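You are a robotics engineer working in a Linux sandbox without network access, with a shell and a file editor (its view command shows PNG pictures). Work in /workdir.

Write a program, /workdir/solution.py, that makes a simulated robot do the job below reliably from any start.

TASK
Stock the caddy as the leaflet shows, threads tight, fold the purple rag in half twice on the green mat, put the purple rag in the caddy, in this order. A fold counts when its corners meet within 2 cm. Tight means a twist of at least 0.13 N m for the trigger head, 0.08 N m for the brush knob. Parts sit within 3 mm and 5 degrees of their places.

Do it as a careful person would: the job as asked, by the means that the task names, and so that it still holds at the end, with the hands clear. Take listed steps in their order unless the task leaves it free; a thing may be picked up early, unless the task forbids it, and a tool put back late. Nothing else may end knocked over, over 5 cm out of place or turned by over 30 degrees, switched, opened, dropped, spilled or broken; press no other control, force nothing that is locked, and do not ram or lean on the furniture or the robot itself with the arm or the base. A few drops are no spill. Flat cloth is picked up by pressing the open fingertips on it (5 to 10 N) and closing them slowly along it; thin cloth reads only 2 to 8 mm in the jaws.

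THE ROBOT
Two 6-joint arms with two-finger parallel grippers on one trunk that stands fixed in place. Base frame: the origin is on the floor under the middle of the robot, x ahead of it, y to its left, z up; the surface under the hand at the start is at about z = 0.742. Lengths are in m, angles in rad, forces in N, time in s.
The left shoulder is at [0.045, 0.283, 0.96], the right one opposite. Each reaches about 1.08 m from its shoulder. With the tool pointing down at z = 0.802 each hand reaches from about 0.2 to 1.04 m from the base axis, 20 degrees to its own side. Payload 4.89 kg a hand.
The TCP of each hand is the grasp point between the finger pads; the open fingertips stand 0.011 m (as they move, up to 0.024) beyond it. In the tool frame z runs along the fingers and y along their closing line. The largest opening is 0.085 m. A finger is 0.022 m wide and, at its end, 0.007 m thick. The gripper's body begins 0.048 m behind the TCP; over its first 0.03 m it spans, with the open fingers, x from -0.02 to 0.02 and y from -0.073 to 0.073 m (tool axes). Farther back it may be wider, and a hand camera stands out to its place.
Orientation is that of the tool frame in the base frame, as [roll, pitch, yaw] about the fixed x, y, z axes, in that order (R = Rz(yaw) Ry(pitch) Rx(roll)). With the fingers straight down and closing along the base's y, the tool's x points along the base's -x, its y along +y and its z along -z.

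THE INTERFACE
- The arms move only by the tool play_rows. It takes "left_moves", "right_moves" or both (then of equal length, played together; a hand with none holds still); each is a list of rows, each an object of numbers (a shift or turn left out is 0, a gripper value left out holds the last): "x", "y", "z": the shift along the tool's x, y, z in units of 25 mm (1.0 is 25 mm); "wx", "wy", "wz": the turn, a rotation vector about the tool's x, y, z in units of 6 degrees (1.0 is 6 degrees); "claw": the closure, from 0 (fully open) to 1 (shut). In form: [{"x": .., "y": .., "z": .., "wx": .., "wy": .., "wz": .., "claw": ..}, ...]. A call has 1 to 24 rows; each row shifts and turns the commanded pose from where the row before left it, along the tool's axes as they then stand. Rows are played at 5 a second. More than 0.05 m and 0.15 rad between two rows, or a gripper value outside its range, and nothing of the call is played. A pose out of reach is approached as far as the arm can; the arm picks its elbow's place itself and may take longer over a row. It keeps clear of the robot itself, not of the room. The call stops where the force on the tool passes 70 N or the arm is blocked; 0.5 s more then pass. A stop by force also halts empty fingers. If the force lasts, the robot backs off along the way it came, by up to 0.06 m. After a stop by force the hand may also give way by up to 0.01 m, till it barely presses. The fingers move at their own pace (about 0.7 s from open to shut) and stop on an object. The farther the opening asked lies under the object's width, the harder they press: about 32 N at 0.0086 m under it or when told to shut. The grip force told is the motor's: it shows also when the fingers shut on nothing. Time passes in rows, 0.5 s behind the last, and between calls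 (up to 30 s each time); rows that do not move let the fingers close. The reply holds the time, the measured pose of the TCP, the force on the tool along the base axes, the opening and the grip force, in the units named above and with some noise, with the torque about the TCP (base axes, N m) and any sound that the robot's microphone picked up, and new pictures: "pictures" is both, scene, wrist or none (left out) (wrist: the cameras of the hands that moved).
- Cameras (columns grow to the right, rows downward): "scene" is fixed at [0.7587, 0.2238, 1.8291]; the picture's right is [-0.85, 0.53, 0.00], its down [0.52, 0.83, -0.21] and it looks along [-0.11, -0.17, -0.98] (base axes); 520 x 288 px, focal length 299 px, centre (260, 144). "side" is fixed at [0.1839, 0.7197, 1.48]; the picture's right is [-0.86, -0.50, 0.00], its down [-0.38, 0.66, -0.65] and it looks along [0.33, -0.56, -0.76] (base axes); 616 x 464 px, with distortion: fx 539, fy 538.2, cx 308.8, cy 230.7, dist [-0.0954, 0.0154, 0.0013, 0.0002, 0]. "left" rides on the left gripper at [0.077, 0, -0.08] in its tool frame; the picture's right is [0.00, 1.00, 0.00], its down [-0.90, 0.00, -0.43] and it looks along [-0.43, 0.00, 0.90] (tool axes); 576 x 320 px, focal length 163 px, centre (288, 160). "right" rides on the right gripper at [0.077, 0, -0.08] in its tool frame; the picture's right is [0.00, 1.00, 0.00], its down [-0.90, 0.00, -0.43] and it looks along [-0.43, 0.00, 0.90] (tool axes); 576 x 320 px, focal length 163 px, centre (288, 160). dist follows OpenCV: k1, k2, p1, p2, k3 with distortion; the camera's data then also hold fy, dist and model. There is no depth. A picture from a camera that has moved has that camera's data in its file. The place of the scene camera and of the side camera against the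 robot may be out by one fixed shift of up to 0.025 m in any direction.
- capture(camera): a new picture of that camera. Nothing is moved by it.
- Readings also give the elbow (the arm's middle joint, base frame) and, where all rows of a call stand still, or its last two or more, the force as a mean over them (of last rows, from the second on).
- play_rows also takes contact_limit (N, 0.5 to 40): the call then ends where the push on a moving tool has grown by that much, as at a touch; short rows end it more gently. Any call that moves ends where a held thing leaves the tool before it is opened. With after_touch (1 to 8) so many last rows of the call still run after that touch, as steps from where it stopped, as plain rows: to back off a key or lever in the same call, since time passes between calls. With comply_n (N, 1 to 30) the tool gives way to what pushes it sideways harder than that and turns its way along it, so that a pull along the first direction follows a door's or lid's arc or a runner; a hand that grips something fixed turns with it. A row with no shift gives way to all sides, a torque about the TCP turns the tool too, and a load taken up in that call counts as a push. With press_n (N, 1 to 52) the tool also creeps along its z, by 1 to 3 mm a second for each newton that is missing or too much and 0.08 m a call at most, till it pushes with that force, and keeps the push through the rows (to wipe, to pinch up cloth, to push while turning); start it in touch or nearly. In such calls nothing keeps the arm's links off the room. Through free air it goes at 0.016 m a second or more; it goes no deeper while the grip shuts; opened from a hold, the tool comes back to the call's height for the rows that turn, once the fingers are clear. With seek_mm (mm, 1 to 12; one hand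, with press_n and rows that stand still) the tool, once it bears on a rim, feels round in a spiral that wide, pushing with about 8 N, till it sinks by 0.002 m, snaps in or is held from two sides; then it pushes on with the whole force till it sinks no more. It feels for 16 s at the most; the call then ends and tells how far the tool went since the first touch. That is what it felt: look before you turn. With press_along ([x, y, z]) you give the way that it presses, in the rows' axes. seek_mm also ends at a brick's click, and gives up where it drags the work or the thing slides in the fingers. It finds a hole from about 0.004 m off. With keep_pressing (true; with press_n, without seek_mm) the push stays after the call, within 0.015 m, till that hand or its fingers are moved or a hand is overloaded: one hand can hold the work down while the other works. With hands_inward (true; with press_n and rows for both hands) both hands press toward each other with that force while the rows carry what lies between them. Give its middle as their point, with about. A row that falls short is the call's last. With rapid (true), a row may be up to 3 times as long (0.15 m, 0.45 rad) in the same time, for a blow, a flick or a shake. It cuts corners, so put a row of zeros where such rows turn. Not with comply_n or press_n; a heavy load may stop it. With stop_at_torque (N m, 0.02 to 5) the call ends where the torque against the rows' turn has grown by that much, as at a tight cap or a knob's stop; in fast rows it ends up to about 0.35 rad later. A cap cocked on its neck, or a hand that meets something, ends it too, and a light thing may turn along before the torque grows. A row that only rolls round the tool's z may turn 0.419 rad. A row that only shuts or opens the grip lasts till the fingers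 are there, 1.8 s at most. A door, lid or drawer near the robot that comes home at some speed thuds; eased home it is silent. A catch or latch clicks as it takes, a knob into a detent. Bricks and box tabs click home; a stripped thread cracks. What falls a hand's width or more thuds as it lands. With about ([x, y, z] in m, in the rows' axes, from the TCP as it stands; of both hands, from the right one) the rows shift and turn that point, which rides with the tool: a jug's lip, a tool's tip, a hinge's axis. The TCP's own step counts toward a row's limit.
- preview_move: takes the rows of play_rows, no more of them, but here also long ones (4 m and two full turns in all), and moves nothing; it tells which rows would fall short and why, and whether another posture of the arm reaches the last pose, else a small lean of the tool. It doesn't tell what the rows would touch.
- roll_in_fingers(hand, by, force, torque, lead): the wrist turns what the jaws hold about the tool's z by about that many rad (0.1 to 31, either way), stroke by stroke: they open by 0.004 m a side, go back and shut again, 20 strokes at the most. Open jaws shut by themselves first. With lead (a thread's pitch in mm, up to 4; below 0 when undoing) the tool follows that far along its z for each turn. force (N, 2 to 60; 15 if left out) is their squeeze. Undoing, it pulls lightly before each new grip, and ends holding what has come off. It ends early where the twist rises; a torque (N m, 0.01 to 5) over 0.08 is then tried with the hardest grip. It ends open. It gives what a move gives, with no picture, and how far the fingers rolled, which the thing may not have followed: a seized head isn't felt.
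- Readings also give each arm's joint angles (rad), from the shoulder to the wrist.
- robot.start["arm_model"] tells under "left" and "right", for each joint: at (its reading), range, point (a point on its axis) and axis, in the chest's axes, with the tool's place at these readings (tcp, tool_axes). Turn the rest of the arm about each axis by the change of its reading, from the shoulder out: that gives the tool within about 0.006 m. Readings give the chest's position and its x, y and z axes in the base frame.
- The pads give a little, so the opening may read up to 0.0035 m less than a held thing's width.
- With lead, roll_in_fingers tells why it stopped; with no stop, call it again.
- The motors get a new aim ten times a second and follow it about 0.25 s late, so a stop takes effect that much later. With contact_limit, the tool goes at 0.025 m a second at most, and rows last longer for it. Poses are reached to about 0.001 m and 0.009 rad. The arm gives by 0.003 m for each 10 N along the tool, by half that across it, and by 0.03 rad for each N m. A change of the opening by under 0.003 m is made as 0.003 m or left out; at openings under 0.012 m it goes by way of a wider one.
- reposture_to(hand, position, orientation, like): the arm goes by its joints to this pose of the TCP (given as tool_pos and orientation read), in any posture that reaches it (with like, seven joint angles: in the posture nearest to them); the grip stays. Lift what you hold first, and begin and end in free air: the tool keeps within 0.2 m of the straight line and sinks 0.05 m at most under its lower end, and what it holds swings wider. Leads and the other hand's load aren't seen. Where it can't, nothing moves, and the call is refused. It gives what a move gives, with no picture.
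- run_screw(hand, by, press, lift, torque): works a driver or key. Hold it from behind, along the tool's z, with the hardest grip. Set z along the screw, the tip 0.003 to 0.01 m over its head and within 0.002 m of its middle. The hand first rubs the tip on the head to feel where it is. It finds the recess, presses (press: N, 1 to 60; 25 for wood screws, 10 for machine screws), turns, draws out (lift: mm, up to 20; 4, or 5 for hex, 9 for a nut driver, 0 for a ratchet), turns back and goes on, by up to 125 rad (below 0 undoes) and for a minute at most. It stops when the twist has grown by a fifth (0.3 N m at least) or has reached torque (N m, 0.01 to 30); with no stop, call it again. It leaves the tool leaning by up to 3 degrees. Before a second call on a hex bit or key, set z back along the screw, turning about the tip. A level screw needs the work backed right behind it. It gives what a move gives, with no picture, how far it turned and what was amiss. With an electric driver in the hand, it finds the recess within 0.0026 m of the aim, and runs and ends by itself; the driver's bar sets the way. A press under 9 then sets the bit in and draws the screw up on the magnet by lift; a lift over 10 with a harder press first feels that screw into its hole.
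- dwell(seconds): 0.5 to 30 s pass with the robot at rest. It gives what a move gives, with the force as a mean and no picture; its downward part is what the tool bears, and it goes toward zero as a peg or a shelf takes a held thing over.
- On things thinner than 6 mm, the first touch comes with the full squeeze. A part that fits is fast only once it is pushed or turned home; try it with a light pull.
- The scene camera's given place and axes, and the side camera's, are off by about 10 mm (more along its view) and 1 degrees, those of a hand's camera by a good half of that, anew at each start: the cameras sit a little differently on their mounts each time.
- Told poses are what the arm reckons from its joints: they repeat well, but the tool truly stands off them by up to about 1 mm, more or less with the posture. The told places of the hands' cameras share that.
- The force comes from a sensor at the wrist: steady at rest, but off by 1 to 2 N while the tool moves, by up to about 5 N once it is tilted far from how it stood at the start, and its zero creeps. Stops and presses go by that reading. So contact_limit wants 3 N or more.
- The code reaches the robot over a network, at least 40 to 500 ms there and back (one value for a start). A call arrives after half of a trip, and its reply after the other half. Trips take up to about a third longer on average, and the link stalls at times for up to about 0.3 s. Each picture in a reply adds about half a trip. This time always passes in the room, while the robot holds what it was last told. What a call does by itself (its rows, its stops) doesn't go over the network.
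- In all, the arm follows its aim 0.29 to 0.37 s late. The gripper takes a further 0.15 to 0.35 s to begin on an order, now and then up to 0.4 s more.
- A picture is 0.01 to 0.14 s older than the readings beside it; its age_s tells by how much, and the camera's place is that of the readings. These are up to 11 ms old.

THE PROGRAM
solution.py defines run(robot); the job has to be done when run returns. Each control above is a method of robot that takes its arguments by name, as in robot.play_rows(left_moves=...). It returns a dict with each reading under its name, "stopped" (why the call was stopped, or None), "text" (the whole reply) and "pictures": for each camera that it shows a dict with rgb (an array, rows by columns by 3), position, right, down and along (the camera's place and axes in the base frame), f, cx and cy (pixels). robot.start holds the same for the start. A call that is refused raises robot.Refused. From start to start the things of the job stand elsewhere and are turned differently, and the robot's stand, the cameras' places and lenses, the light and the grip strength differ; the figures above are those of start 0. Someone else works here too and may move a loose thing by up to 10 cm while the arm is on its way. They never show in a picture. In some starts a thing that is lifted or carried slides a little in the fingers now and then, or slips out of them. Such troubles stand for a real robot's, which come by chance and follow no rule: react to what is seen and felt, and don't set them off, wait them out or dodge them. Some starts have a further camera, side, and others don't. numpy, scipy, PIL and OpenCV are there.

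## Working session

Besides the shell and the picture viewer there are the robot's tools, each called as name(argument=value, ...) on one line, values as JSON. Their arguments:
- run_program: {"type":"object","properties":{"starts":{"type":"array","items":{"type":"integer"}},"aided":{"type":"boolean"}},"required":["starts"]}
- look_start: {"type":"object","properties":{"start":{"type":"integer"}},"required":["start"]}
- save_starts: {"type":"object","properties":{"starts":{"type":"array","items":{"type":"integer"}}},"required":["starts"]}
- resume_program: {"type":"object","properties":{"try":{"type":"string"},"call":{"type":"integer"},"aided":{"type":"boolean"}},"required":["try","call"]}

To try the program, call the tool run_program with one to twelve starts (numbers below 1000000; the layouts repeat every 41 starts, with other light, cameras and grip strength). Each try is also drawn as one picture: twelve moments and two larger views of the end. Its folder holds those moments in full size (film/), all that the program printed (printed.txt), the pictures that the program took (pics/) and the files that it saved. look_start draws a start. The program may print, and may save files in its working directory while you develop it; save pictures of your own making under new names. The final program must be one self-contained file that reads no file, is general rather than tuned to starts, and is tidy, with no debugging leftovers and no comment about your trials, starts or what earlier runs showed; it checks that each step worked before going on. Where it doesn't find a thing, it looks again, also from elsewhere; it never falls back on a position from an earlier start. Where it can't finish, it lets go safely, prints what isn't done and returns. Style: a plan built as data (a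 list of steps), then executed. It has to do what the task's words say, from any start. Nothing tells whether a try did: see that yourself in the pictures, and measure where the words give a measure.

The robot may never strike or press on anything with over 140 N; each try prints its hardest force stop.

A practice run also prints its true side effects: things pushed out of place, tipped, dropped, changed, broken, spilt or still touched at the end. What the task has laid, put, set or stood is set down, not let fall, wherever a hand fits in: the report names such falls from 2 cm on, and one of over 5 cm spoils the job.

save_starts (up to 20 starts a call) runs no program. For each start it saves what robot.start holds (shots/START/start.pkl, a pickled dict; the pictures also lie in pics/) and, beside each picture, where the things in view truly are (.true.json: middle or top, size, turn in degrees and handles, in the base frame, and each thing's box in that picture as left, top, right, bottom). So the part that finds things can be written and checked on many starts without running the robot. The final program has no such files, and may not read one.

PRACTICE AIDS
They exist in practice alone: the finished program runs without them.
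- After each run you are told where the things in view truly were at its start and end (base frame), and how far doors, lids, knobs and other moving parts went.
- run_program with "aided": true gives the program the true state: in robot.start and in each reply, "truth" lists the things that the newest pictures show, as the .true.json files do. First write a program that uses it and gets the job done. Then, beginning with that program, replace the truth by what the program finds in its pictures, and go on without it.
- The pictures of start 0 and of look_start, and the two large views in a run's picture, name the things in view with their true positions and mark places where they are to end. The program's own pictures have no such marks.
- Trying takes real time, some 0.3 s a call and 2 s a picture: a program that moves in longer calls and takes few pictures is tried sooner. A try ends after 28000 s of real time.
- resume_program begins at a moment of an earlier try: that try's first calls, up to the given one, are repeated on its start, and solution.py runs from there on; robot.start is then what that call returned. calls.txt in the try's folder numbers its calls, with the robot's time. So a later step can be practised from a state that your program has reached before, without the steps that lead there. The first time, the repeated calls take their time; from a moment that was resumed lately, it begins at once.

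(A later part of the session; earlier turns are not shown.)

```bash
cd /workdir; mkdir -p tools view; cat > tools/summ.py <<'E'
import json,glob,pickle,os,sys
for s in range(60):
    d=pickle.load(open(f'shots/{s}/start.pkl','rb'))
    th={}
    for f in glob.glob(f'shots/{s}/pics/*.true.json'):
        for t in json.load(open(f))['things']:
            k=t['name']+('_top' if 'top' in t else '')
            th[k]=t
    print(s,list(d['pictures'].keys()),d['left_tool_pos'],d['right_tool_pos'],d['chest position'])
    if s<6:
      for k,t in th.items():
        print('   ',k,t.get('centre',t.get('top')),t.get('size'),t.get('yaw'),t.get('tilt'),t.get('lies_open'))
    else: print('    ',[k for k in th])
E
python3 tools/summ.py
```

```text
0 ['scene', 'right', 'left', 'side'] [0.5087, 0.2347, 1.0529] [0.6516, -0.2079, 1.0313] [-0.0001, -0.0001, 0.96]
    square bottle [0.778, -0.383, 0.806] [0.05, 0.05, 0.128] 91.0 0 None
    dip tube [0.5, 0.45, 0.814] [0.025, 0.025, 0.128] -90.0 0 None
    seat brush [0.528, -0.175, 0.765] [0.036, 0.07, 0.046] 142.0 0 None
    roller handle [0.628, 0.392, 0.818] [0.04, 0.04, 0.152] 167.0 0 None
    lint roll [0.482, -0.044, 0.78] [0.039, 0.039, 0.076] 25.0 0 None
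    roll cover [0.648, -0.262, 0.78] [0.046, 0.046, 0.077] -99.0 0 None
    trigger head [0.778, 0.413, 0.775] [0.073, 0.034, 0.066] 27.0 0 None
    brush knob [0.545, -0.349, 0.755] [0.028, 0.028, 0.026] 1.0 0 None
    purple rag [0.649, -0.018, 0.761] None None None 0.37
    green mat_top [0.6, 0.04, 0.742] [0.892, 0.392] 90.0 None None
    caddy_top [0.522, 0.233, 0.747] [0.194, 0.2] 83.0 None None
    caddy [0.564, 0.228, 0.766] [0.202, 0.292, 0.048] -97.0 0 None
    torch [0.824, -0.5, 0.883] [0.044, 0.042, 0.097] -90.0 0 None
    red plug [0.634, -0.517, 0.747] [0.015, 0.015, 0.048] 90.0 90 None
    red lead [0.519, -0.494, 0.743] None None None None
1 ['scene', 'right', 'left', 'side'] [0.6844, 0.2162, 1.004] [0.5093, -0.2332, 1.0765] [0.0001, 0.0001, 0.9599]
    square bottle [0.565, -0.099, 0.806] [0.05, 0.05, 0.128] 4.0 0 None
    dip tube [0.55, 0.4, 0.814] [0.025, 0.025, 0.128] -90.0 0 None
    seat brush [0.565, -0.409, 0.765] [0.036, 0.07, 0.046] 138.0 0 None
    roller handle [0.838, 0.432, 0.818] [0.04, 0.04, 0.152] -113.0 0 None
    lint roll [0.511, -0.244, 0.78] [0.039, 0.039, 0.076] 77.0 0 None
    roll cover [0.771, -0.198, 0.78] [0.046, 0.046, 0.077] -177.0 0 None
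    trigger head [0.685, 0.471, 0.756] [0.073, 0.034, 0.066] 161.0 83 None
    brush knob [0.708, -0.225, 0.755] [0.028, 0.028, 0.026] -111.0 0 None
    purple rag [0.699, -0.068, 0.761] None None None 0.37
    green mat_top [0.65, -0.01, 0.742] [0.892, 0.392] 90.0 None None
    caddy_top [0.714, 0.222, 0.747] [0.194, 0.2] -69.0 None None
    caddy [0.675, 0.207, 0.766] [0.202, 0.292, 0.048] 111.0 0 None
    waste tank [0.76, 0.53, 0.79] [0.059, 0.093, 0.096] -90.0 0 None
    tank lid [0.635, 0.53, 0.756] [0.059, 0.093, 0.028] -90.0 0 None
    chair kit leaflet [0.973, -0.059, 0.873] [0.42, 0.193, 0.265] -88.0 0 None
    vent cap [0.525, 0.555, 0.753] [0.059, 0.059, 0.023] -90.0 0 None
2 ['scene', 'right', 'left', 'side'] [0.5738, 0.2854, 1.0014] [0.6273, -0.3333, 1.0178] [0.0, 0.0001, 0.9602]
    square bottle [0.469, -0.183, 0.806] [0.05, 0.05, 0.128] -9.0 0 None
    dip tube [0.5, 0.4, 0.814] [0.025, 0.025, 0.128] -90.0 0 None
    seat brush [0.641, -0.319, 0.765] [0.036, 0.07, 0.046] 127.0 0 None
    roller handle [0.663, 0.387, 0.826] [0.04, 0.04, 0.152] -172.0 0 None
    lint roll [0.461, -0.27, 0.78] [0.039, 0.039, 0.076] 148.0 0 None
    roll cover [0.741, -0.345, 0.78] [0.046, 0.046, 0.077] 137.0 0 None
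    trigger head [0.812, 0.4, 0.756] [0.073, 0.034, 0.066] 77.0 102 None
    brush knob [0.563, -0.349, 0.755] [0.028, 0.028, 0.026] 66.0 0 None
    purple rag [0.624, -0.099, 0.758] None None None 0.4
    green mat_top [0.6, -0.01, 0.742] [0.892, 0.392] 90.0 None None
    caddy_top [0.555, 0.218, 0.747] [0.194, 0.2] 86.0 None None
    caddy [0.597, 0.215, 0.766] [0.202, 0.292, 0.048] -94.0 0 None
    torch [0.824, -0.55, 0.883] [0.044, 0.042, 0.097] -90.0 0 None
    red plug [0.634, -0.521, 0.747] [0.015, 0.015, 0.048] 90.0 90 None
    tank lid [0.585, 0.53, 0.756] [0.059, 0.093, 0.028] -90.0 0 None
    waste tank [0.71, 0.53, 0.79] [0.059, 0.093, 0.096] -90.0 0 None
3 ['scene', 'right', 'left', 'side'] [0.5446, 0.1338, 1.0834] [0.675, -0.3991, 1.074] [0.0001, 0.0001, 0.96]
    square bottle [0.507, -0.337, 0.806] [0.05, 0.05, 0.128] -158.0 0 None
    dip tube [0.5, 0.4, 0.814] [0.025, 0.025, 0.128] -90.0 0 None
    seat brush [0.54, -0.206, 0.765] [0.036, 0.07, 0.046] -76.0 0 None
    roller handle [0.789, 0.399, 0.818] [0.04, 0.04, 0.152] 35.0 0 None
    lint roll [0.571, -0.467, 0.78] [0.039, 0.039, 0.076] 121.0 5 None
    roll cover [0.77, -0.209, 0.78] [0.046, 0.046, 0.077] -109.0 0 None
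    trigger head [0.734, 0.195, 0.775] [0.073, 0.034, 0.066] -10.0 0 None
    brush knob [0.429, -0.392, 0.755] [0.028, 0.028, 0.026] 47.0 0 None
    purple rag [0.649, -0.068, 0.761] None None None 0.37
    green mat_top [0.6, -0.01, 0.742] [0.892, 0.392] 90.0 None None
    caddy_top [0.567, 0.17, 0.747] [0.194, 0.2] 176.0 None None
    torch [0.824, -0.55, 0.883] [0.044, 0.042, 0.097] -90.0 0 None
    caddy [0.57, 0.212, 0.766] [0.202, 0.292, 0.048] -4.0 0 None
    radio [0.824, -0.64, 0.89] [0.044, 0.03, 0.112] -90.0 0 None
    red plug [0.634, -0.567, 0.747] [0.015, 0.015, 0.048] 90.0 90 None
4 ['scene', 'right', 'left', 'side'] [0.636, 0.2817, 1.0724] [0.6961, -0.3359, 1.0086] [0.0, 0.0, 0.9599]
    square bottle [0.624, -0.318, 0.806] [0.05, 0.05, 0.128] -57.0 0 None
    dip tube [0.55, 0.35, 0.814] [0.025, 0.025, 0.128] -90.0 0 None
    seat brush [0.713, -0.275, 0.765] [0.036, 0.07, 0.046] -30.0 0 None
    roller handle [0.788, 0.198, 0.818] [0.04, 0.04, 0.152] 15.0 0 None
    lint roll [0.533, -0.109, 0.78] [0.039, 0.039, 0.076] -138.0 0 None
    roll cover [0.529, -0.363, 0.78] [0.046, 0.046, 0.077] -91.0 0 None
    trigger head [0.623, 0.411, 0.755] [0.073, 0.034, 0.066] 21.0 98 None
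    brush knob [0.476, -0.437, 0.755] [0.028, 0.028, 0.026] -13.0 0 None
    purple rag [0.699, -0.118, 0.761] None None None 0.37
    green mat_top [0.65, -0.06, 0.742] [0.892, 0.392] 90.0 None None
    caddy_top [0.609, 0.106, 0.747] [0.194, 0.2] 172.0 None None
    torch [0.874, -0.6, 0.883] [0.044, 0.042, 0.097] -90.0 0 None
    caddy [0.615, 0.147, 0.766] [0.202, 0.292, 0.048] -8.0 0 None
    red plug [0.684, -0.571, 0.747] [0.015, 0.015, 0.048] 90.0 90 None
    waste tank [0.76, 0.48, 0.79] [0.059, 0.093, 0.096] -90.0 0 None
    tank lid [0.635, 0.481, 0.756] [0.059, 0.093, 0.028] -90.0 0 None
5 ['scene', 'right', 'left', 'side'] [0.6057, 0.11, 1.0188] [0.5935, -0.3686, 0.9924] [-0.0, 0.0001, 0.96]
    square bottle [0.822, -0.472, 0.806] [0.05, 0.05, 0.128] 113.0 0 None
    dip tube [0.65, 0.3, 0.814] [0.025, 0.025, 0.128] -90.0 0 None
    seat brush [0.788, -0.351, 0.765] [0.036, 0.07, 0.046] 158.0 0 None
    roller handle [0.847, 0.196, 0.818] [0.04, 0.04, 0.152] -89.0 0 None
    lint roll [0.704, -0.45, 0.78] [0.039, 0.039, 0.076] 83.0 0 None
    roll cover [0.679, -0.285, 0.78] [0.046, 0.046, 0.077] 37.0 0 None
    trigger head [0.737, 0.3, 0.783] [0.073, 0.034, 0.066] 0.0 0 None
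    brush knob [0.617, -0.114, 0.755] [0.028, 0.028, 0.026] 151.0 0 None
    purple rag [0.799, -0.168, 0.761] None None None 0.37
    green mat_top [0.75, -0.11, 0.742] [0.892, 0.392] 90.0 None None
    caddy_top [0.646, 0.044, 0.747] [0.194, 0.2] 90.0 None None
    caddy [0.688, 0.044, 0.766] [0.202, 0.292, 0.048] -90.0 0 None
    red lead [0.669, -0.644, 0.743] None None None None
    red plug [0.784, -0.667, 0.747] [0.015, 0.015, 0.048] 90.0 90 None
    vent cap [0.625, 0.455, 0.753] [0.059, 0.059, 0.023] -90.0 0 None
6 ['scene', 'right', 'left', 'side'] [0.6842, 0.2968, 0.9888] [0.5888, -0.3334, 1.0323] [-0.0001, -0.0, 0.9599]
     ['square bottle', 'dip tube', 'seat brush', 'roller handle', 'lint roll', 'roll cover', 'trigger head', 'brush knob', 'purple rag', 'green mat_top', 'caddy_top', 'caddy', 'tank lid', 'waste tank', 'red lead', 'vent cap']
7 ['scene', 'right', 'left', 'side'] [0.5217, 0.2047, 1.0494] [0.6664, -0.2747, 0.99] [-0.0, 0.0001, 0.9602]
     ['square bottle', 'dip tube', 'seat brush', 'roller handle', 'lint roll', 'roll cover', 'trigger head', 'brush knob', 'purple rag', 'green mat_top', 'caddy_top', 'caddy', 'torch', 'red plug', 'red lead']
8 ['scene', 'right', 'left', 'side'] [0.5404, 0.1498, 1.0651] [0.7102, -0.2953, 1.0012] [0.0002, -0.0, 0.96]
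     ['square bottle', 'dip tube', 'seat brush', 'roller handle', 'lint roll', 'roll cover', 'trigger head', 'brush knob', 'purple rag', 'green mat_top', 'caddy_top', 'caddy', 'torch', 'red plug', 'chair kit leaflet']
9 ['scene', 'right', 'left', 'side'] [0.6618, 0.2396, 1.066] [0.6324, -0.2831, 1.0588] [0.0001, 0.0, 0.96]
     ['square bottle', 'dip tube', 'seat brush', 'roller handle', 'lint roll', 'roll cover', 'trigger head', 'brush knob', 'purple rag', 'green mat_top', 'caddy_top', 'caddy', 'red lead', 'red plug', 'tank lid', 'vent cap']
10 ['scene', 'right', 'left', 'side'] [0.6249, 0.3408, 1.0148] [0.5946, -0.1356, 1.0139] [-0.0, 0.0, 0.96]
     ['square bottle', 'dip tube', 'seat brush', 'roller handle', 'lint roll', 'roll cover', 'trigger head', 'brush knob', 'purple rag', 'green mat_top', 'caddy_top', 'caddy', 'waste tank', 'chair kit leaflet', 'red plug', 'tank lid']
11 ['scene', 'right', 'left', 'side'] [0.5316, 0.1774, 1.0081] [0.5655, -0.3103, 1.075] [0.0001, -0.0002, 0.9599]
     ['square bottle', 'dip tube', 'seat brush', 'roller handle', 'lint roll', 'roll cover', 'trigger head', 'brush knob', 'purple rag', 'green mat_top', 'caddy_top', 'caddy', 'vent cap', 'tank lid', 'red lead']
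12 ['scene', 'right', 'left', 'side'] [0.5195, 0.2097, 1.0712] [0.5769, -0.2824, 1.0167] [-0.0, -0.0, 0.96]
     ['square bottle', 'dip tube', 'seat brush', 'roller handle', 'lint roll', 'roll cover', 'trigger head', 'brush knob', 'purple rag', 'green mat_top', 'caddy_top', 'caddy', 'torch', 'red plug', 'red lead']
13 ['scene', 'right', 'left', 'side'] [0.5653, 0.2145, 1.0681] [0.5402, -0.1494, 1.0714] [0.0001, -0.0, 0.9602]
     ['square bottle', 'dip tube', 'seat brush', 'roller handle', 'lint roll', 'roll cover', 'trigger head', 'brush knob', 'purple rag', 'green mat_top', 'caddy_top', 'caddy', 'chair kit leaflet']
14 ['scene', 'right', 'left', 'side'] [0.567, 0.2415, 1.0552] [0.5387, -0.2811, 1.0849] [-0.0001, 0.0001, 0.9599]
     ['square bottle', 'dip tube', 'seat brush', 'roller handle', 'lint roll', 'roll cover', 'trigger head', 'brush knob', 'purple rag', 'green mat_top', 'caddy_top', 'caddy', 'waste tank', 'torch', 'red plug', 'tank lid']
15 ['scene', 'right', 'left', 'side'] [0.538, 0.1575, 1.0704] [0.6529, -0.3837, 1.0394] [0.0, 0.0002, 0.9601]
     ['square bottle', 'dip tube', 'seat brush', 'roller handle', 'lint roll', 'roll cover', 'trigger head', 'brush knob', 'purple rag', 'green mat_top', 'caddy_top', 'torch', 'red plug', 'caddy', 'red lead']
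16 ['scene', 'right', 'left', 'side'] [0.521, 0.2081, 1.0699] [0.7125, -0.3805, 1.0314] [-0.0, 0.0, 0.9601]
     ['square bottle', 'dip tube', 'seat brush', 'roller handle', 'lint roll', 'roll cover', 'trigger head', 'brush knob', 'purple rag', 'green mat_top', 'caddy_top', 'red plug', 'red lead', 'torch', 'caddy']
17 ['scene', 'right', 'left', 'side'] [0.5969, 0.1663, 1.0641] [0.6426, -0.3199, 1.0197] [-0.0, -0.0002, 0.96]
     ['square bottle', 'dip tube', 'seat brush', 'roller handle', 'lint roll', 'roll cover', 'trigger head', 'brush knob', 'purple rag', 'green mat_top', 'caddy_top', 'caddy', 'red plug', 'torch', 'red lead']
18 ['scene', 'right', 'left', 'side'] [0.5931, 0.2779, 1.0694] [0.514, -0.2233, 1.0702] [-0.0, -0.0, 0.9598]
     ['square bottle', 'dip tube', 'seat brush', 'roller handle', 'lint roll', 'roll cover', 'trigger head', 'brush knob', 'purple rag', 'green mat_top', 'caddy_top', 'caddy', 'red plug', 'chair kit leaflet', 'waste tank', 'torch']
19 ['scene', 'right', 'left', 'side'] [0.533, 0.174, 1.0492] [0.5253, -0.2756, 1.0148] [0.0002, -0.0001, 0.96]
     ['square bottle', 'dip tube', 'seat brush', 'roller handle', 'lint roll', 'roll cover', 'trigger head', 'brush knob', 'purple rag', 'green mat_top', 'caddy_top', 'caddy', 'red lead', 'red plug']
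20 ['scene', 'right', 'left', 'side'] [0.5926, 0.2614, 1.0885] [0.5848, -0.2505, 1.0421] [0.0001, -0.0002, 0.96]
     ['square bottle', 'dip tube', 'seat brush', 'roller handle', 'lint roll', 'roll cover', 'trigger head', 'brush knob', 'purple rag', 'green mat_top', 'caddy_top', 'caddy', 'red plug', 'red lead', 'torch']
21 ['scene', 'right', 'left', 'side'] [0.5371, 0.1592, 1.0745] [0.5053, -0.2417, 1.0658] [-0.0001, -0.0, 0.9598]
     ['square bottle', 'dip tube', 'seat brush', 'roller handle', 'lint roll', 'roll cover', 'trigger head', 'brush knob', 'purple rag', 'green mat_top', 'caddy_top', 'caddy']
22 ['scene', 'right', 'left', 'side'] [0.5519, 0.2362, 1.0605] [0.5387, -0.1531, 1.0151] [-0.0, -0.0002, 0.96]
     ['square bottle', 'dip tube', 'seat brush', 'roller handle', 'lint roll', 'roll cover', 'trigger head', 'brush knob', 'purple rag', 'green mat_top', 'caddy_top', 'caddy', 'red lead', 'red plug']
23 ['scene', 'right', 'left', 'side'] [0.5328, 0.1731, 1.0752] [0.6251, -0.3744, 0.9968] [0.0, -0.0001, 0.9599]
     ['square bottle', 'dip tube', 'seat brush', 'roller handle', 'lint roll', 'roll cover', 'trigger head', 'brush knob', 'purple rag', 'green mat_top', 'caddy_top', 'red plug', 'red lead', 'caddy', 'torch']
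24 ['scene', 'right', 'left', 'side'] [0.5813, 0.2152, 1.0431] [0.5233, -0.1991, 1.0215] [0.0001, 0.0, 0.96]
     ['square bottle', 'dip tube', 'seat brush', 'roller handle', 'lint roll', 'roll cover', 'trigger head', 'brush knob', 'purple rag', 'green mat_top', 'caddy_top', 'caddy', 'tank lid', 'red lead', 'vent cap', 'waste tank']
25 ['scene', 'right', 'left', 'side'] [0.627, 0.2642, 1.002] [0.5256, -0.1951, 0.9911] [0.0, -0.0001, 0.9601]
     ['square bottle', 'dip tube', 'seat brush', 'roller handle', 'lint roll', 'roll cover', 'trigger head', 'brush knob', 'purple rag', 'green mat_top', 'caddy_top', 'caddy', 'tank lid', 'vent cap', 'waste tank', 'float']
26 ['scene', 'right', 'left', 'side'] [0.6127, 0.1755, 1.0027] [0.6241, -0.4275, 1.0516] [0.0001, 0.0, 0.96]
     ['square bottle', 'dip tube', 'seat brush', 'roller handle', 'lint roll', 'roll cover', 'trigger head', 'brush knob', 'purple rag', 'green mat_top', 'caddy_top', 'caddy', 'tank lid', 'red plug', 'waste tank', 'torch']
27 ['scene', 'right', 'left', 'side'] [0.5585, 0.2349, 1.0737] [0.6576, -0.2549, 1.09] [-0.0, 0.0001, 0.9599]
     ['square bottle', 'dip tube', 'seat brush', 'roller handle', 'lint roll', 'roll cover', 'trigger head', 'brush knob', 'purple rag', 'green mat_top', 'caddy_top', 'caddy', 'torch', 'red plug', 'tank lid', 'vent cap']
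28 ['scene', 'right', 'left', 'side'] [0.5211, 0.3349, 1.078] [0.6347, -0.0965, 0.9878] [0.0001, 0.0, 0.9599]
     ['square bottle', 'dip tube', 'seat brush', 'roller handle', 'lint roll', 'roll cover', 'trigger head', 'brush knob', 'purple rag', 'green mat_top', 'caddy_top', 'caddy', 'red plug', 'red lead']
29 ['scene', 'right', 'left', 'side'] [0.5265, 0.1934, 1.0506] [0.5766, -0.2599, 0.9882] [0.0, 0.0001, 0.9599]
     ['square bottle', 'dip tube', 'seat brush', 'roller handle', 'lint roll', 'roll cover', 'trigger head', 'brush knob', 'purple rag', 'green mat_top', 'caddy_top', 'caddy', 'red plug', 'red lead', 'torch']
30 ['scene', 'right', 'left', 'side'] [0.5212, 0.3356, 1.0338] [0.5505, -0.104, 1.0171] [0.0001, 0.0, 0.96]
     ['square bottle', 'dip tube', 'seat brush', 'roller handle', 'lint roll', 'roll cover', 'trigger head', 'brush knob', 'purple rag', 'green mat_top', 'caddy_top', 'caddy', 'tank lid', 'vent cap', 'red plug', 'waste tank']
31 ['scene', 'right', 'left', 'side'] [0.6515, 0.1657, 1.0468] [0.5387, -0.3447, 1.0693] [-0.0003, 0.0001, 0.9601]
     ['square bottle', 'dip tube', 'seat brush', 'roller handle', 'lint roll', 'roll cover', 'trigger head', 'brush knob', 'purple rag', 'green mat_top', 'caddy_top', 'caddy', 'red lead', 'red plug', 'waste tank', 'chair kit leaflet']
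32 ['scene', 'right', 'left', 'side'] [0.5595, 0.3049, 1.0886] [0.5435, -0.1375, 1.0807] [0.0, -0.0001, 0.9599]
     ['square bottle', 'dip tube', 'seat brush', 'roller handle', 'lint roll', 'roll cover', 'trigger head', 'brush knob', 'purple rag', 'green mat_top', 'caddy_top', 'caddy', 'vent cap']
33 ['scene', 'right', 'left', 'side'] [0.5453, 0.1299, 1.0841] [0.6698, -0.345, 1.0208] [0.0, 0.0, 0.9599]
     ['square bottle', 'dip tube', 'seat brush', 'roller handle', 'lint roll', 'roll cover', 'trigger head', 'brush knob', 'purple rag', 'green mat_top', 'caddy_top', 'caddy', 'red plug', 'red lead', 'torch']
34 ['scene', 'right', 'left', 'side'] [0.6524, 0.2854, 1.0306] [0.6011, -0.3031, 1.0843] [-0.0001, -0.0001, 0.9601]
     ['square bottle', 'dip tube', 'seat brush', 'roller handle', 'lint roll', 'roll cover', 'trigger head', 'brush knob', 'purple rag', 'green mat_top', 'caddy_top', 'caddy', 'waste tank', 'tank lid', 'torch', 'red plug']
35 ['scene', 'right', 'left', 'side'] [0.5902, 0.3218, 1.0798] [0.5467, -0.1242, 1.0005] [0.0001, 0.0, 0.96]
     ['square bottle', 'dip tube', 'seat brush', 'roller handle', 'lint roll', 'roll cover', 'trigger head', 'brush knob', 'purple rag', 'green mat_top', 'caddy_top', 'caddy', 'waste tank', 'tank lid', 'red plug', 'vent cap']
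36 ['scene', 'right', 'left', 'side'] [0.7075, 0.2566, 0.9997] [0.6716, -0.3171, 1.018] [0.0001, -0.0001, 0.96]
     ['square bottle', 'dip tube', 'seat brush', 'roller handle', 'lint roll', 'roll cover', 'trigger head', 'brush knob', 'purple rag', 'green mat_top', 'caddy_top', 'caddy', 'torch', 'red plug', 'waste tank']
37 ['scene', 'right', 'left', 'side'] [0.6249, 0.1117, 1.0142] [0.5457, -0.274, 0.9988] [0.0002, -0.0, 0.9599]
     ['square bottle', 'dip tube', 'seat brush', 'roller handle', 'lint roll', 'roll cover', 'trigger head', 'brush knob', 'purple rag', 'green mat_top', 'caddy_top', 'caddy', 'red plug', 'red lead', 'chair kit leaflet']
38 ['scene', 'right', 'left', 'side'] [0.6595, 0.2293, 1.0164] [0.6933, -0.3171, 0.9866] [-0.0, 0.0001, 0.9601]
     ['square bottle', 'dip tube', 'seat brush', 'roller handle', 'lint roll', 'roll cover', 'trigger head', 'purple rag', 'green mat_top', 'caddy_top', 'caddy', 'torch', 'waste tank', 'red plug', 'tank lid']
39 ['scene', 'right', 'left', 'side'] [0.5148, 0.2227, 1.0609] [0.6969, -0.2724, 1.007] [-0.0001, 0.0, 0.9599]
     ['square bottle', 'dip tube', 'seat brush', 'roller handle', 'lint roll', 'roll cover', 'trigger head', 'brush knob', 'purple rag', 'green mat_top', 'caddy_top', 'caddy', 'torch', 'red plug', 'radio']
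40 ['scene', 'right', 'left', 'side'] [0.5615, 0.284, 1.0878] [0.6304, -0.1463, 0.9866] [0.0, -0.0002, 0.96]
     ['square bottle', 'dip tube', 'seat brush', 'roller handle', 'lint roll', 'roll cover', 'trigger head', 'brush knob', 'purple rag', 'green mat_top', 'caddy_top', 'caddy', 'red plug', 'torch', 'red lead']
41 ['scene', 'right', 'left', 'side'] [0.653, 0.2323, 1.0019] [0.5972, -0.2968, 1.021] [0.0, -0.0001, 0.9601]
     ['square bottle', 'dip tube', 'seat brush', 'roller handle', 'lint roll', 'roll cover', 'trigger head', 'brush knob', 'purple rag', 'green mat_top', 'caddy_top', 'caddy', 'red plug', 'torch', 'red lead']
42 ['scene', 'right', 'left', 'side'] [0.5975, 0.1805, 1.043] [0.5481, -0.276, 1.0315] [-0.0001, 0.0001, 0.9599]
     ['square bottle', 'dip tube', 'seat brush', 'roller handle', 'lint roll', 'roll cover', 'trigger head', 'brush knob', 'purple rag', 'green mat_top', 'caddy_top', 'caddy', 'red lead', 'red plug']
43 ['scene', 'right', 'left', 'side'] [0.6062, 0.2116, 1.067] [0.6941, -0.3211, 1.0107] [-0.0001, 0.0001, 0.9598]
     ['square bottle', 'dip tube', 'seat brush', 'roller handle', 'lint roll', 'roll cover', 'trigger head', 'brush knob', 'purple rag', 'green mat_top', 'caddy_top', 'torch', 'caddy', 'red plug', 'radio']
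44 ['scene', 'right', 'left', 'side'] [0.6358, 0.2025, 0.9953] [0.6142, -0.4035, 0.991] [-0.0, -0.0001, 0.9601]
     ['square bottle', 'dip tube', 'seat brush', 'roller handle', 'lint roll', 'roll cover', 'trigger head', 'brush knob', 'purple rag', 'green mat_top', 'caddy_top', 'caddy', 'red plug', 'torch', 'red lead']
45 ['scene', 'right', 'left', 'side'] [0.6645, 0.2126, 1.0478] [0.6131, -0.3807, 1.0575] [-0.0002, -0.0001, 0.9601]
     ['square bottle', 'dip tube', 'seat brush', 'roller handle', 'lint roll', 'roll cover', 'trigger head', 'brush knob', 'purple rag', 'green mat_top', 'caddy_top', 'caddy', 'red plug', 'red lead', 'torch', 'waste tank']
46 ['scene', 'right', 'left', 'side'] [0.5467, 0.1226, 0.9865] [0.6696, -0.4446, 0.9844] [-0.0001, -0.0001, 0.96]
     ['square bottle', 'dip tube', 'seat brush', 'roller handle', 'lint roll', 'roll cover', 'trigger head', 'brush knob', 'purple rag', 'green mat_top', 'caddy_top', 'caddy', 'red lead', 'red plug', 'blue plug']
47 ['scene', 'right', 'left', 'side'] [0.533, 0.1731, 1.0327] [0.6426, -0.2503, 1.0066] [0.0001, 0.0001, 0.9599]
     ['square bottle', 'dip tube', 'seat brush', 'roller handle', 'lint roll', 'roll cover', 'trigger head', 'brush knob', 'purple rag', 'green mat_top', 'caddy_top', 'caddy', 'red plug', 'red lead', 'torch']
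48 ['scene', 'right', 'left', 'side'] [0.5332, 0.1736, 1.0153] [0.6697, -0.3024, 1.0089] [0.0001, -0.0, 0.9599]
     ['square bottle', 'dip tube', 'seat brush', 'roller handle', 'lint roll', 'roll cover', 'trigger head', 'brush knob', 'purple rag', 'green mat_top', 'caddy_top', 'caddy', 'torch', 'red plug', 'red lead']
49 ['scene', 'right', 'left', 'side'] [0.642, 0.2307, 1.0462] [0.6425, -0.4164, 1.005] [-0.0, -0.0001, 0.9601]
     ['square bottle', 'dip tube', 'seat brush', 'roller handle', 'lint roll', 'roll cover', 'trigger head', 'brush knob', 'purple rag', 'green mat_top', 'caddy_top', 'torch', 'red plug', 'caddy', 'red lead']
50 ['scene', 'right', 'left', 'side'] [0.5353, 0.1655, 1.0495] [0.5462, -0.2502, 0.9896] [0.0001, 0.0001, 0.9598]
     ['square bottle', 'dip tube', 'seat brush', 'roller handle', 'lint roll', 'roll cover', 'trigger head', 'brush knob', 'purple rag', 'green mat_top', 'caddy_top', 'caddy', 'red lead', 'red plug']
51 ['scene', 'right', 'left', 'side'] [0.6065, 0.2895, 0.9794] [0.5484, -0.1175, 1.0799] [0.0, 0.0, 0.9601]
     ['square bottle', 'dip tube', 'seat brush', 'roller handle', 'lint roll', 'roll cover', 'trigger head', 'brush knob', 'purple rag', 'green mat_top', 'caddy_top', 'caddy', 'chair kit leaflet', 'waste tank', 'tank lid', 'vent cap']
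52 ['scene', 'right', 'left', 'side'] [0.5898, 0.2652, 1.0692] [0.5152, -0.3276, 0.9965] [0.0001, 0.0001, 0.9601]
     ['square bottle', 'dip tube', 'seat brush', 'roller handle', 'lint roll', 'roll cover', 'trigger head', 'brush knob', 'purple rag', 'green mat_top', 'caddy_top', 'caddy', 'red lead', 'vent cap', 'tank lid', 'red plug']
53 ['scene', 'right', 'left', 'side'] [0.6602, 0.2155, 1.0338] [0.5161, -0.2184, 1.0007] [0.0001, 0.0001, 0.96]
     ['square bottle', 'dip tube', 'seat brush', 'roller handle', 'lint roll', 'roll cover', 'trigger head', 'brush knob', 'purple rag', 'green mat_top', 'caddy_top', 'caddy', 'chair kit leaflet', 'red plug', 'waste tank', 'red lead']
54 ['scene', 'right', 'left', 'side'] [0.599, 0.3409, 1.082] [0.6143, -0.1889, 1.0078] [-0.0, -0.0001, 0.9598]
     ['square bottle', 'dip tube', 'seat brush', 'roller handle', 'lint roll', 'roll cover', 'trigger head', 'brush knob', 'purple rag', 'green mat_top', 'caddy_top', 'caddy', 'torch', 'red plug', 'waste tank', 'tank lid']
55 ['scene', 'right', 'left', 'side'] [0.6476, 0.1939, 1.0221] [0.6677, -0.3728, 0.9994] [0.0001, 0.0, 0.96]
     ['square bottle', 'dip tube', 'seat brush', 'roller handle', 'lint roll', 'roll cover', 'trigger head', 'brush knob', 'purple rag', 'green mat_top', 'caddy_top', 'torch', 'red plug', 'caddy', 'radio']
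56 ['scene', 'right', 'left', 'side'] [0.5259, 0.1917, 1.0531] [0.5972, -0.2891, 1.078] [-0.0001, -0.0, 0.9602]
     ['square bottle', 'dip tube', 'seat brush', 'roller handle', 'lint roll', 'roll cover', 'trigger head', 'brush knob', 'purple rag', 'green mat_top', 'caddy_top', 'caddy', 'red plug', 'red lead', 'torch']
57 ['scene', 'right', 'left', 'side'] [0.6925, 0.3183, 1.052] [0.5954, -0.3607, 0.9967] [0.0001, -0.0, 0.9599]
     ['square bottle', 'dip tube', 'seat brush', 'roller handle', 'lint roll', 'roll cover', 'trigger head', 'brush knob', 'purple rag', 'green mat_top', 'caddy_top', 'caddy', 'tank lid', 'red lead', 'vent cap', 'waste tank']
58 ['scene', 'right', 'left', 'side'] [0.6329, 0.2399, 1.0097] [0.5776, -0.2261, 1.045] [0.0001, -0.0, 0.9601]
     ['square bottle', 'dip tube', 'seat brush', 'roller handle', 'lint roll', 'roll cover', 'trigger head', 'brush knob', 'purple rag', 'green mat_top', 'caddy_top', 'caddy', 'tank lid', 'waste tank', 'vent cap', 'red plug']
59 ['scene', 'right', 'left', 'side'] [0.6303, 0.4031, 1.0763] [0.539, -0.1535, 1.0668] [-0.0, 0.0001, 0.96]
     ['square bottle', 'dip tube', 'seat brush', 'roller handle', 'lint roll', 'roll cover', 'trigger head', 'brush knob', 'purple rag', 'green mat_top', 'caddy_top', 'waste tank', 'caddy', 'brush nozzle', 'tank lid', 'float']
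```

```bash
cd /workdir; cat > tools/table.py <<'E'
import json,glob,pickle,os,sys
def things(s):
    th={}
    for f in glob.glob(f'shots/{s}/pics/*.true.json'):
        for t in json.load(open(f))['things']:
            k=t['name']+('_top' if 'top' in t else '')
            th[k]=t
    return th
if __name__=='__main__':
  for s in range(41):
    th=things(s)
    def f(k,z=False):
        if k not in th: return '   ?   '
        t=th[k];c=t.get('centre',t.get('top'))
        return f"{c[0]:.2f},{c[1]:+.2f}"+(f",{c[2]:.3f}" if z else '')+(f" T{t['tilt']}" if t.get('tilt') else '')
    print(s,'mat',f('green mat_top'),'cad',f('caddy'),int(th['caddy']['yaw']),'| tube',f('dip tube',1),'| hnd',f('roller handle',1),'| trg',f('trigger head',1),int(th['trigger head']['yaw']),'|',[ (k,th[k]['tilt']) for k in ['square bottle','seat brush','lint roll','roll cover','brush knob'] if k in th and th[k]['tilt']], th['purple rag']['lies_open'])
E
python3 tools/table.py
python3 -c "
from PIL import Image
a=Image.open('shots/0/pics/000_side.png'); a.resize((1232,928),Image.LANCZOS).save('view/a.png')"
```

```text
0 mat 0.60,+0.04 cad 0.56,+0.23 -97 | tube 0.50,+0.45,0.814 | hnd 0.63,+0.39,0.818 | trg 0.78,+0.41,0.775 27 | [] 0.37
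1 mat 0.65,-0.01 cad 0.68,+0.21 111 | tube 0.55,+0.40,0.814 | hnd 0.84,+0.43,0.818 | trg 0.69,+0.47,0.756 T83 161 | [] 0.37
2 mat 0.60,-0.01 cad 0.60,+0.21 -94 | tube 0.50,+0.40,0.814 | hnd 0.66,+0.39,0.826 | trg 0.81,+0.40,0.756 T102 77 | [] 0.4
3 mat 0.60,-0.01 cad 0.57,+0.21 -4 | tube 0.50,+0.40,0.814 | hnd 0.79,+0.40,0.818 | trg 0.73,+0.20,0.775 -10 | [('lint roll', 5)] 0.37
4 mat 0.65,-0.06 cad 0.61,+0.15 -8 | tube 0.55,+0.35,0.814 | hnd 0.79,+0.20,0.818 | trg 0.62,+0.41,0.755 T98 21 | [] 0.37
5 mat 0.75,-0.11 cad 0.69,+0.04 -90 | tube 0.65,+0.30,0.814 | hnd 0.85,+0.20,0.818 | trg 0.74,+0.30,0.783 0 | [] 0.37
6 mat 0.70,-0.01 cad 0.69,+0.23 -90 | tube 0.60,+0.40,0.814 | hnd 0.73,+0.38,0.826 | trg 0.51,+0.40,0.775 66 | [] 0.41
7 mat 0.60,-0.01 cad 0.58,+0.23 -90 | tube 0.50,+0.40,0.814 | hnd 0.64,+0.07,0.818 | trg 0.83,+0.36,0.755 T100 -89 | [] 0.38
8 mat 0.60,-0.06 cad 0.58,+0.18 -90 | tube 0.50,+0.35,0.814 | hnd 0.79,+0.28,0.818 | trg 0.56,+0.41,0.778 T88 99 | [] 0.43
9 mat 0.75,-0.01 cad 0.73,+0.23 -90 | tube 0.65,+0.40,0.814 | hnd 0.71,+0.38,0.826 | trg 0.92,+0.35,0.775 -93 | [] 0.37
10 mat 0.60,+0.09 cad 0.58,+0.34 -90 | tube 0.50,+0.50,0.814 | hnd 0.76,+0.50,0.818 | trg 0.61,+0.56,0.756 T87 25 | [] 0.4
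11 mat 0.70,-0.06 cad 0.68,+0.19 89 | tube 0.60,+0.35,0.814 | hnd 0.88,+0.23,0.818 | trg 0.96,+0.30,0.755 T100 47 | [] 0.42
12 mat 0.55,-0.01 cad 0.59,+0.23 -75 | tube 0.45,+0.40,0.814 | hnd 0.60,+0.51,0.765 T86 | trg 0.74,+0.43,0.775 118 | [] 0.42
13 mat 0.55,+0.04 cad 0.48,+0.25 -174 | tube 0.45,+0.45,0.814 | hnd 0.64,+0.20,0.818 | trg 0.65,+0.31,0.775 -67 | [] 0.37
14 mat 0.55,-0.01 cad 0.51,+0.21 -102 | tube 0.45,+0.40,0.814 | hnd 0.74,+0.30,0.818 | trg 0.72,+0.42,0.775 84 | [] 0.45
15 mat 0.65,-0.01 cad 0.62,+0.19 -68 | tube 0.55,+0.40,0.814 | hnd 0.84,+0.42,0.818 | trg 0.84,+0.25,0.775 -98 | [] 0.37
16 mat 0.75,-0.06 cad 0.73,+0.18 -90 | tube 0.65,+0.35,0.814 | hnd 0.94,+0.04,0.818 | trg 0.94,+0.28,0.775 122 | [] 0.41
17 mat 0.65,-0.01 cad 0.68,+0.14 -88 | tube 0.55,+0.40,0.814 | hnd 0.80,+0.31,0.818 | trg 0.55,+0.31,0.775 -41 | [] 0.37
18 mat 0.55,+0.04 cad 0.52,+0.26 114 | tube 0.45,+0.45,0.814 | hnd 0.81,+0.21,0.795 T51 | trg 0.52,+0.47,0.783 -178 | [] 0.37
19 mat 0.75,-0.01 cad 0.72,+0.21 176 | tube 0.65,+0.40,0.814 | hnd 0.87,+0.26,0.818 | trg 0.89,+0.07,0.775 5 | [] 0.37
20 mat 0.65,+0.04 cad 0.69,+0.22 -87 | tube 0.55,+0.45,0.814 | hnd 0.72,+0.52,0.812 T31 | trg 0.62,+0.52,0.756 T98 -173 | [] 0.37
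21 mat 0.70,-0.06 cad 0.77,+0.18 -97 | tube 0.60,+0.35,0.814 | hnd 0.78,+0.42,0.811 T28 | trg 0.63,+0.42,0.757 T100 65 | [] 0.37
22 mat 0.65,+0.09 cad 0.68,+0.30 -114 | tube 0.55,+0.50,0.814 | hnd 0.95,+0.57,0.760 T96 | trg 0.73,+0.56,0.755 T98 177 | [] 0.41
23 mat 0.70,-0.06 cad 0.68,+0.16 -105 | tube 0.60,+0.35,0.814 | hnd 0.89,+0.20,0.818 | trg 0.77,+0.36,0.783 -77 | [('seat brush', 3)] 0.37
24 mat 0.65,-0.01 cad 0.64,+0.23 -90 | tube 0.55,+0.40,0.814 | hnd 0.61,+0.02,0.818 | trg 0.48,+0.41,0.775 -84 | [] 0.42
25 mat 0.70,-0.01 cad 0.72,+0.21 -167 | tube 0.60,+0.40,0.814 | hnd 0.95,+0.13,0.796 T50 | trg 0.67,+0.46,0.755 T88 114 | [] 0.42
26 mat 0.65,-0.11 cad 0.64,+0.14 -90 | tube 0.55,+0.30,0.814 | hnd 0.48,+0.30,0.818 | trg 0.61,-0.06,0.775 145 | [] 0.37
27 mat 0.65,-0.01 cad 0.58,+0.19 175 | tube 0.55,+0.40,0.814 | hnd 0.81,+0.23,0.818 | trg 0.88,+0.32,0.756 T101 -18 | [] 0.37
28 mat 0.70,+0.09 cad 0.69,+0.34 -90 | tube 0.60,+0.50,0.814 | hnd 0.89,+0.39,0.818 | trg 0.86,+0.53,0.775 -41 | [] 0.41
29 mat 0.65,-0.01 cad 0.64,+0.23 -90 | tube 0.55,+0.40,0.814 | hnd 0.83,+0.34,0.818 | trg 0.73,+0.39,0.783 -92 | [] 0.44
30 mat 0.60,+0.09 cad 0.62,+0.31 -174 | tube 0.50,+0.50,0.814 | hnd 0.67,+0.52,0.826 | trg 0.82,+0.54,0.769 T28 -170 | [] 0.46
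31 mat 0.65,-0.06 cad 0.64,+0.18 -90 | tube 0.55,+0.35,0.814 | hnd 0.83,+0.15,0.818 | trg 0.85,+0.25,0.775 T5 38 | [] 0.42
32 mat 0.70,+0.04 cad 0.73,+0.27 -69 | tube 0.60,+0.45,0.814 | hnd 0.55,+0.46,0.818 | trg 0.77,+0.49,0.773 T12 58 | [] 0.37
33 mat 0.70,-0.11 cad 0.73,+0.10 -108 | tube 0.60,+0.30,0.814 | hnd 0.88,+0.32,0.818 | trg 0.72,+0.30,0.784 T1 -4 | [] 0.43
34 mat 0.60,-0.01 cad 0.70,+0.20 11 | tube 0.50,+0.40,0.814 | hnd 0.58,+0.41,0.826 | trg 0.78,+0.42,0.775 -134 | [] 0.37
35 mat 0.60,+0.04 cad 0.58,+0.26 79 | tube 0.50,+0.45,0.814 | hnd 0.80,+0.20,0.818 | trg 0.81,+0.45,0.756 T103 -98 | [] 0.37
36 mat 0.65,-0.01 cad 0.69,+0.20 107 | tube 0.55,+0.40,0.814 | hnd 0.76,+0.44,0.818 | trg 0.65,+0.49,0.761 T84 -10 | [] 0.4
37 mat 0.60,-0.06 cad 0.56,+0.14 1 | tube 0.50,+0.35,0.814 | hnd 0.72,+0.10,0.818 | trg 0.64,+0.42,0.762 T93 -6 | [] 0.37
38 mat 0.60,-0.06 cad 0.59,+0.14 -65 | tube 0.50,+0.35,0.814 | hnd 0.77,+0.38,0.818 | trg 0.57,+0.43,0.761 T84 -13 | [] 0.41
39 mat 0.60,-0.01 cad 0.58,+0.23 -90 | tube 0.50,+0.40,0.814 | hnd 0.63,+0.09,0.818 | trg 0.62,+0.43,0.775 101 | [] 0.42
40 mat 0.60,+0.09 cad 0.58,+0.34 -90 | tube 0.50,+0.50,0.814 | hnd 0.69,+0.57,0.811 T29 | trg 0.80,+0.39,0.775 T5 -60 | [] 0.37
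```

View /workdir/view/a.png

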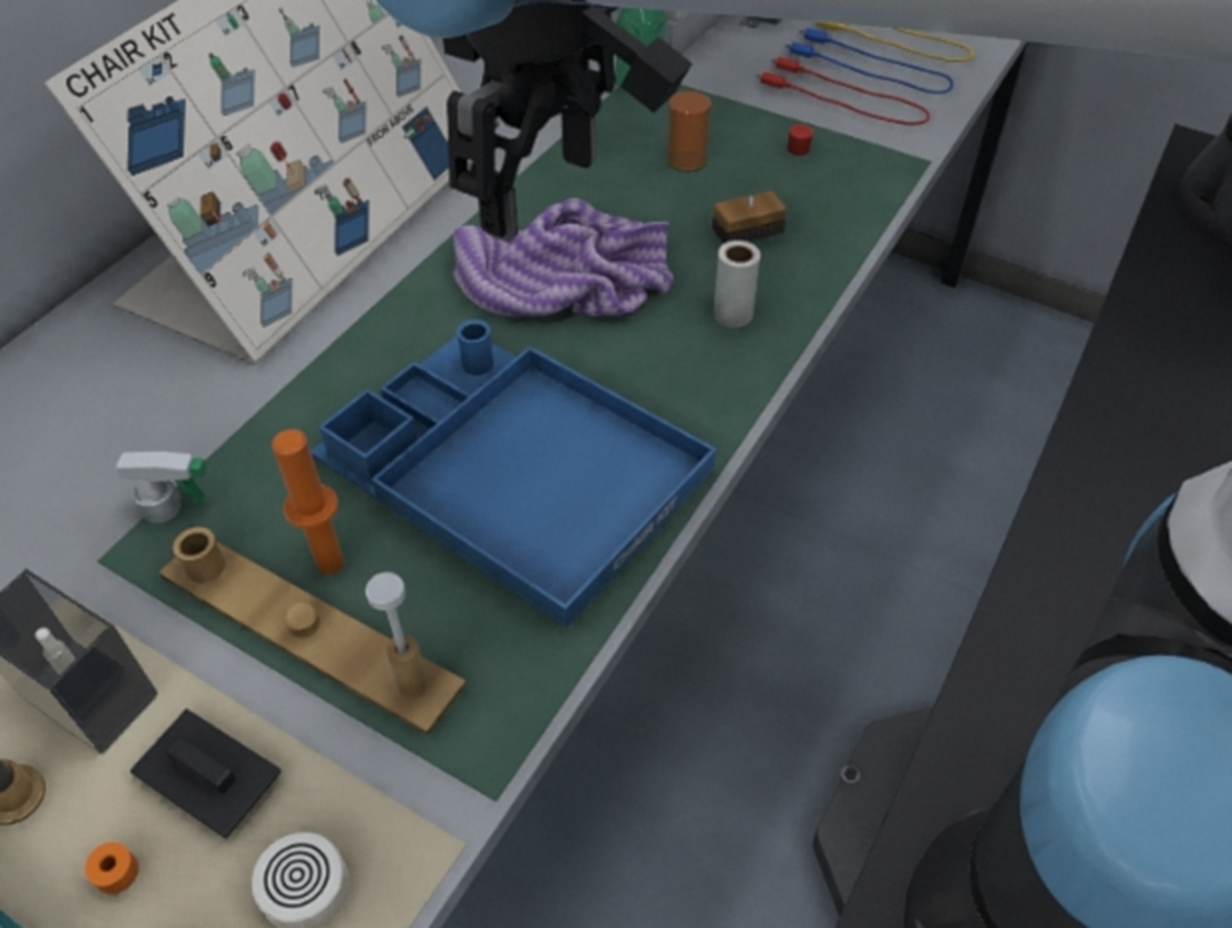

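```bash
cd /workdir; mkdir -p dev; cat > dev/base0.py <<'E'
import numpy as np, cv2, math, os, sys, time, pickle
from scipy.spatial.transform import Rotation as Rot
def rpy(o): return Rot.from_euler('xyz',o).as_matrix()
def Rz(a): return Rot.from_euler('z',a).as_matrix()
def rv(v): return Rot.from_rotvec(v).as_matrix()
DOWN=np.diag([-1.,1,-1])
CAMP=np.array([0.077,0,-0.08]); CAMR=np.array([[0,1,0],[-0.9038,0,-0.428],[-0.428,0,0.9038]]).T
class Bot:
    def __init__(s,robot):
        s.r=robot; s.last=robot.start; s.claw={'left':0,'right':0}
    def pose(s,h): return np.array(s.last[h+'_tool_pos']),rpy(s.last[h+'_orientation'])
    def rows(s,h,p1,R1,step=0.04,ang=0.12):
        p0,R0=s.pose(h)
        w=Rot.from_matrix(R0.T@R1).as_rotvec()
        n=max(1,int(np.ceil(max(np.linalg.norm(p1-p0)/step,np.linalg.norm(w)/ang))))
        out=[];R=R0
        for i in range(n):
            d=R.T@(p1-p0)/n/0.025; a=np.degrees(w/n)/6
            out.append(dict(x=float(d[0]),y=float(d[1]),z=float(d[2]),wx=float(a[0]),wy=float(a[1]),wz=float(a[2])))
            R=R@rv(w/n)
        return out
    def go(s,h,p,R,step=0.04,ang=0.12,**k):
        rows=s.rows(h,np.array(p,float),R,step,ang)
        while rows:
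            s.last=s.r.play_rows(**{h+'_moves':rows[:24]},**k); rows=rows[24:]
            if s.last['stopped']: print('stopped',s.last['stopped']); break
        return s.last
    def look(s,h,cam,tgt,up=(0,0,1)):
        a=np.array(tgt,float)-cam; a/=np.linalg.norm(a)
        r=np.cross(a,up); r/=np.linalg.norm(r); d=np.cross(a,r)
        R=np.array([r,d,a]).T@CAMR.T
        return np.array(cam)-R@CAMP,R
E
cat > dev/e1.py <<'E'
def run(robot):
    b=Bot(robot)
    print(os.getcwd(), os.listdir('.'), sys.version, cv2.__version__, np.__version__)
    print([m for m in dir(robot) if not m.startswith('__')])
    t=time.time()
    b.go('left',[0.5,0.45,1.1],DOWN)
    print(b.last['text'])
    n=np.array([-0.81,0,0.59]); up=np.array([0.59,0,0.81])
    c=np.array([0.923,-0.009,0.873])
    # camera rolled 180 deg is natural here
    b.go('right',[0.65,-0.1,1.1],DOWN)
    for du,dy,d in [(0,0,0.26),(0.06,0.12,0.17),(0.06,0,0.17),(0.06,-0.12,0.17),(-0.02,-0.12,0.17),(-0.02,0,0.17),(-0.02,0.12,0.17)]:
        tg=c+up*du+np.array([0,dy,0])
        p,R=b.look('right',tg+n*d,tg,up=-up)
        print(p,R[:,2])
        b.go('right',p,R,contact_limit=10) if d<0.2 and False else b.go('right',p,R)
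        r=robot.capture(camera='right')
        print(b.last['right_tool_pos'],b.last['right_joint angles'],b.last['clock'],time.time()-t)
    print(r.keys())
E
cat dev/base0.py dev/e1.py > solution.py; python3 -c "
import json,glob
for s in (1,8,10,13):
  for f in glob.glob(f'shots/{s}/pics/*.true.json'):
    for t in json.load(open(f))['things']:
      if 'leaflet' in t['name'] or 'mat' in t['name']: print(s,t)
" | sort -u | cut -c1-170
```

```text
1 {'name': 'chair kit leaflet', 'centre': [0.973, -0.059, 0.873], 'size': [0.42, 0.193, 0.265], 'yaw': -88.0, 'tilt': 0, 'foot_top_z': [0.74, 1.005], 'box': [201, 0, 353,
1 {'name': 'chair kit leaflet', 'centre': [0.973, -0.059, 0.873], 'size': [0.42, 0.193, 0.265], 'yaw': -88.0, 'tilt': 0, 'foot_top_z': [0.74, 1.005], 'box': [274, 225, 41
1 {'name': 'chair kit leaflet', 'centre': [0.973, -0.059, 0.873], 'size': [0.42, 0.193, 0.265], 'yaw': -88.0, 'tilt': 0, 'foot_top_z': [0.74, 1.005], 'box': [28, 194, 270
1 {'name': 'chair kit leaflet', 'centre': [0.973, -0.059, 0.873], 'size': [0.42, 0.193, 0.265], 'yaw': -88.0, 'tilt': 0, 'foot_top_z': [0.74, 1.005], 'box': [383, 153, 54
1 {'name': 'green mat', 'top': [0.65, -0.01, 0.742], 'size': [0.892, 0.392], 'yaw': 90.0}
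10 {'name': 'chair kit leaflet', 'centre': [0.93, 0.184, 0.873], 'size': [0.42, 0.193, 0.265], 'yaw': -89.0, 'tilt': 0, 'foot_top_z': [0.74, 1.005], 'box': [101, 199, 313
10 {'name': 'chair kit leaflet', 'centre': [0.93, 0.184, 0.873], 'size': [0.42, 0.193, 0.265], 'yaw': -89.0, 'tilt': 0, 'foot_top_z': [0.74, 1.005], 'box': [192, 0, 312, 
10 {'name': 'chair kit leaflet', 'centre': [0.93, 0.184, 0.873], 'size': [0.42, 0.193, 0.265], 'yaw': -89.0, 'tilt': 0, 'foot_top_z': [0.74, 1.005], 'box': [321, 206, 560
10 {'name': 'chair kit leaflet', 'centre': [0.93, 0.184, 0.873], 'size': [0.42, 0.193, 0.265], 'yaw': -89.0, 'tilt': 0, 'foot_top_z': [0.74, 1.005], 'box': [58, 172, 237,
10 {'name': 'green mat', 'top': [0.6, 0.09, 0.742], 'size': [0.892, 0.392], 'yaw': 90.0}
13 {'name': 'chair kit leaflet', 'centre': [0.9, 0.171, 0.873], 'size': [0.42, 0.193, 0.265], 'yaw': -97.0, 'tilt': 0, 'foot_top_z': [0.74, 1.005], 'box': [163, 190, 360,
13 {'name': 'chair kit leaflet', 'centre': [0.9, 0.171, 0.873], 'size': [0.42, 0.193, 0.265], 'yaw': -97.0, 'tilt': 0, 'foot_top_z': [0.74, 1.005], 'box': [267, 184, 415,
13 {'name': 'chair kit leaflet', 'centre': [0.9, 0.171, 0.873], 'size': [0.42, 0.193, 0.265], 'yaw': -97.0, 'tilt': 0, 'foot_top_z': [0.74, 1.005], 'box': [317, 196, 495,
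13 {'name': 'chair kit leaflet', 'centre': [0.9, 0.171, 0.873], 'size': [0.42, 0.193, 0.265], 'yaw': -97.0, 'tilt': 0, 'foot_top_z': [0.74, 1.005], 'box': [90, 87, 273, 2
13 {'name': 'green mat', 'top': [0.55, 0.04, 0.742], 'size': [0.892, 0.392], 'yaw': 90.0}
8 {'name': 'chair kit leaflet', 'centre': [0.931, -0.031, 0.873], 'size': [0.42, 0.193, 0.265], 'yaw': -93.0, 'tilt': 0, 'foot_top_z': [0.74, 1.005], 'box': [149, 205, 29
8 {'name': 'chair kit leaflet', 'centre': [0.931, -0.031, 0.873], 'size': [0.42, 0.193, 0.265], 'yaw': -93.0, 'tilt': 0, 'foot_top_z': [0.74, 1.005], 'box': [277, 0, 453,
8 {'name': 'chair kit leaflet', 'centre': [0.931, -0.031, 0.873], 'size': [0.42, 0.193, 0.265], 'yaw': -93.0, 'tilt': 0, 'foot_top_z': [0.74, 1.005], 'box': [305, 172, 57
8 {'name': 'chair kit leaflet', 'centre': [0.931, -0.031, 0.873], 'size': [0.42, 0.193, 0.265], 'yaw': -93.0, 'tilt': 0, 'foot_top_z': [0.74, 1.005], 'box': [83, 79, 254,
8 {'name': 'green mat', 'top': [0.6, -0.06, 0.742], 'size': [0.892, 0.392], 'yaw': 90.0}
```

```bash
cd /workdir; sed -i 's/c=np.array(\[0.923,-0.009,0.873\])/c=np.array([0.973,-0.059,0.873])/' dev/e1.py; cat dev/base0.py dev/e1.py > solution.py
```

```text
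(no output)
```

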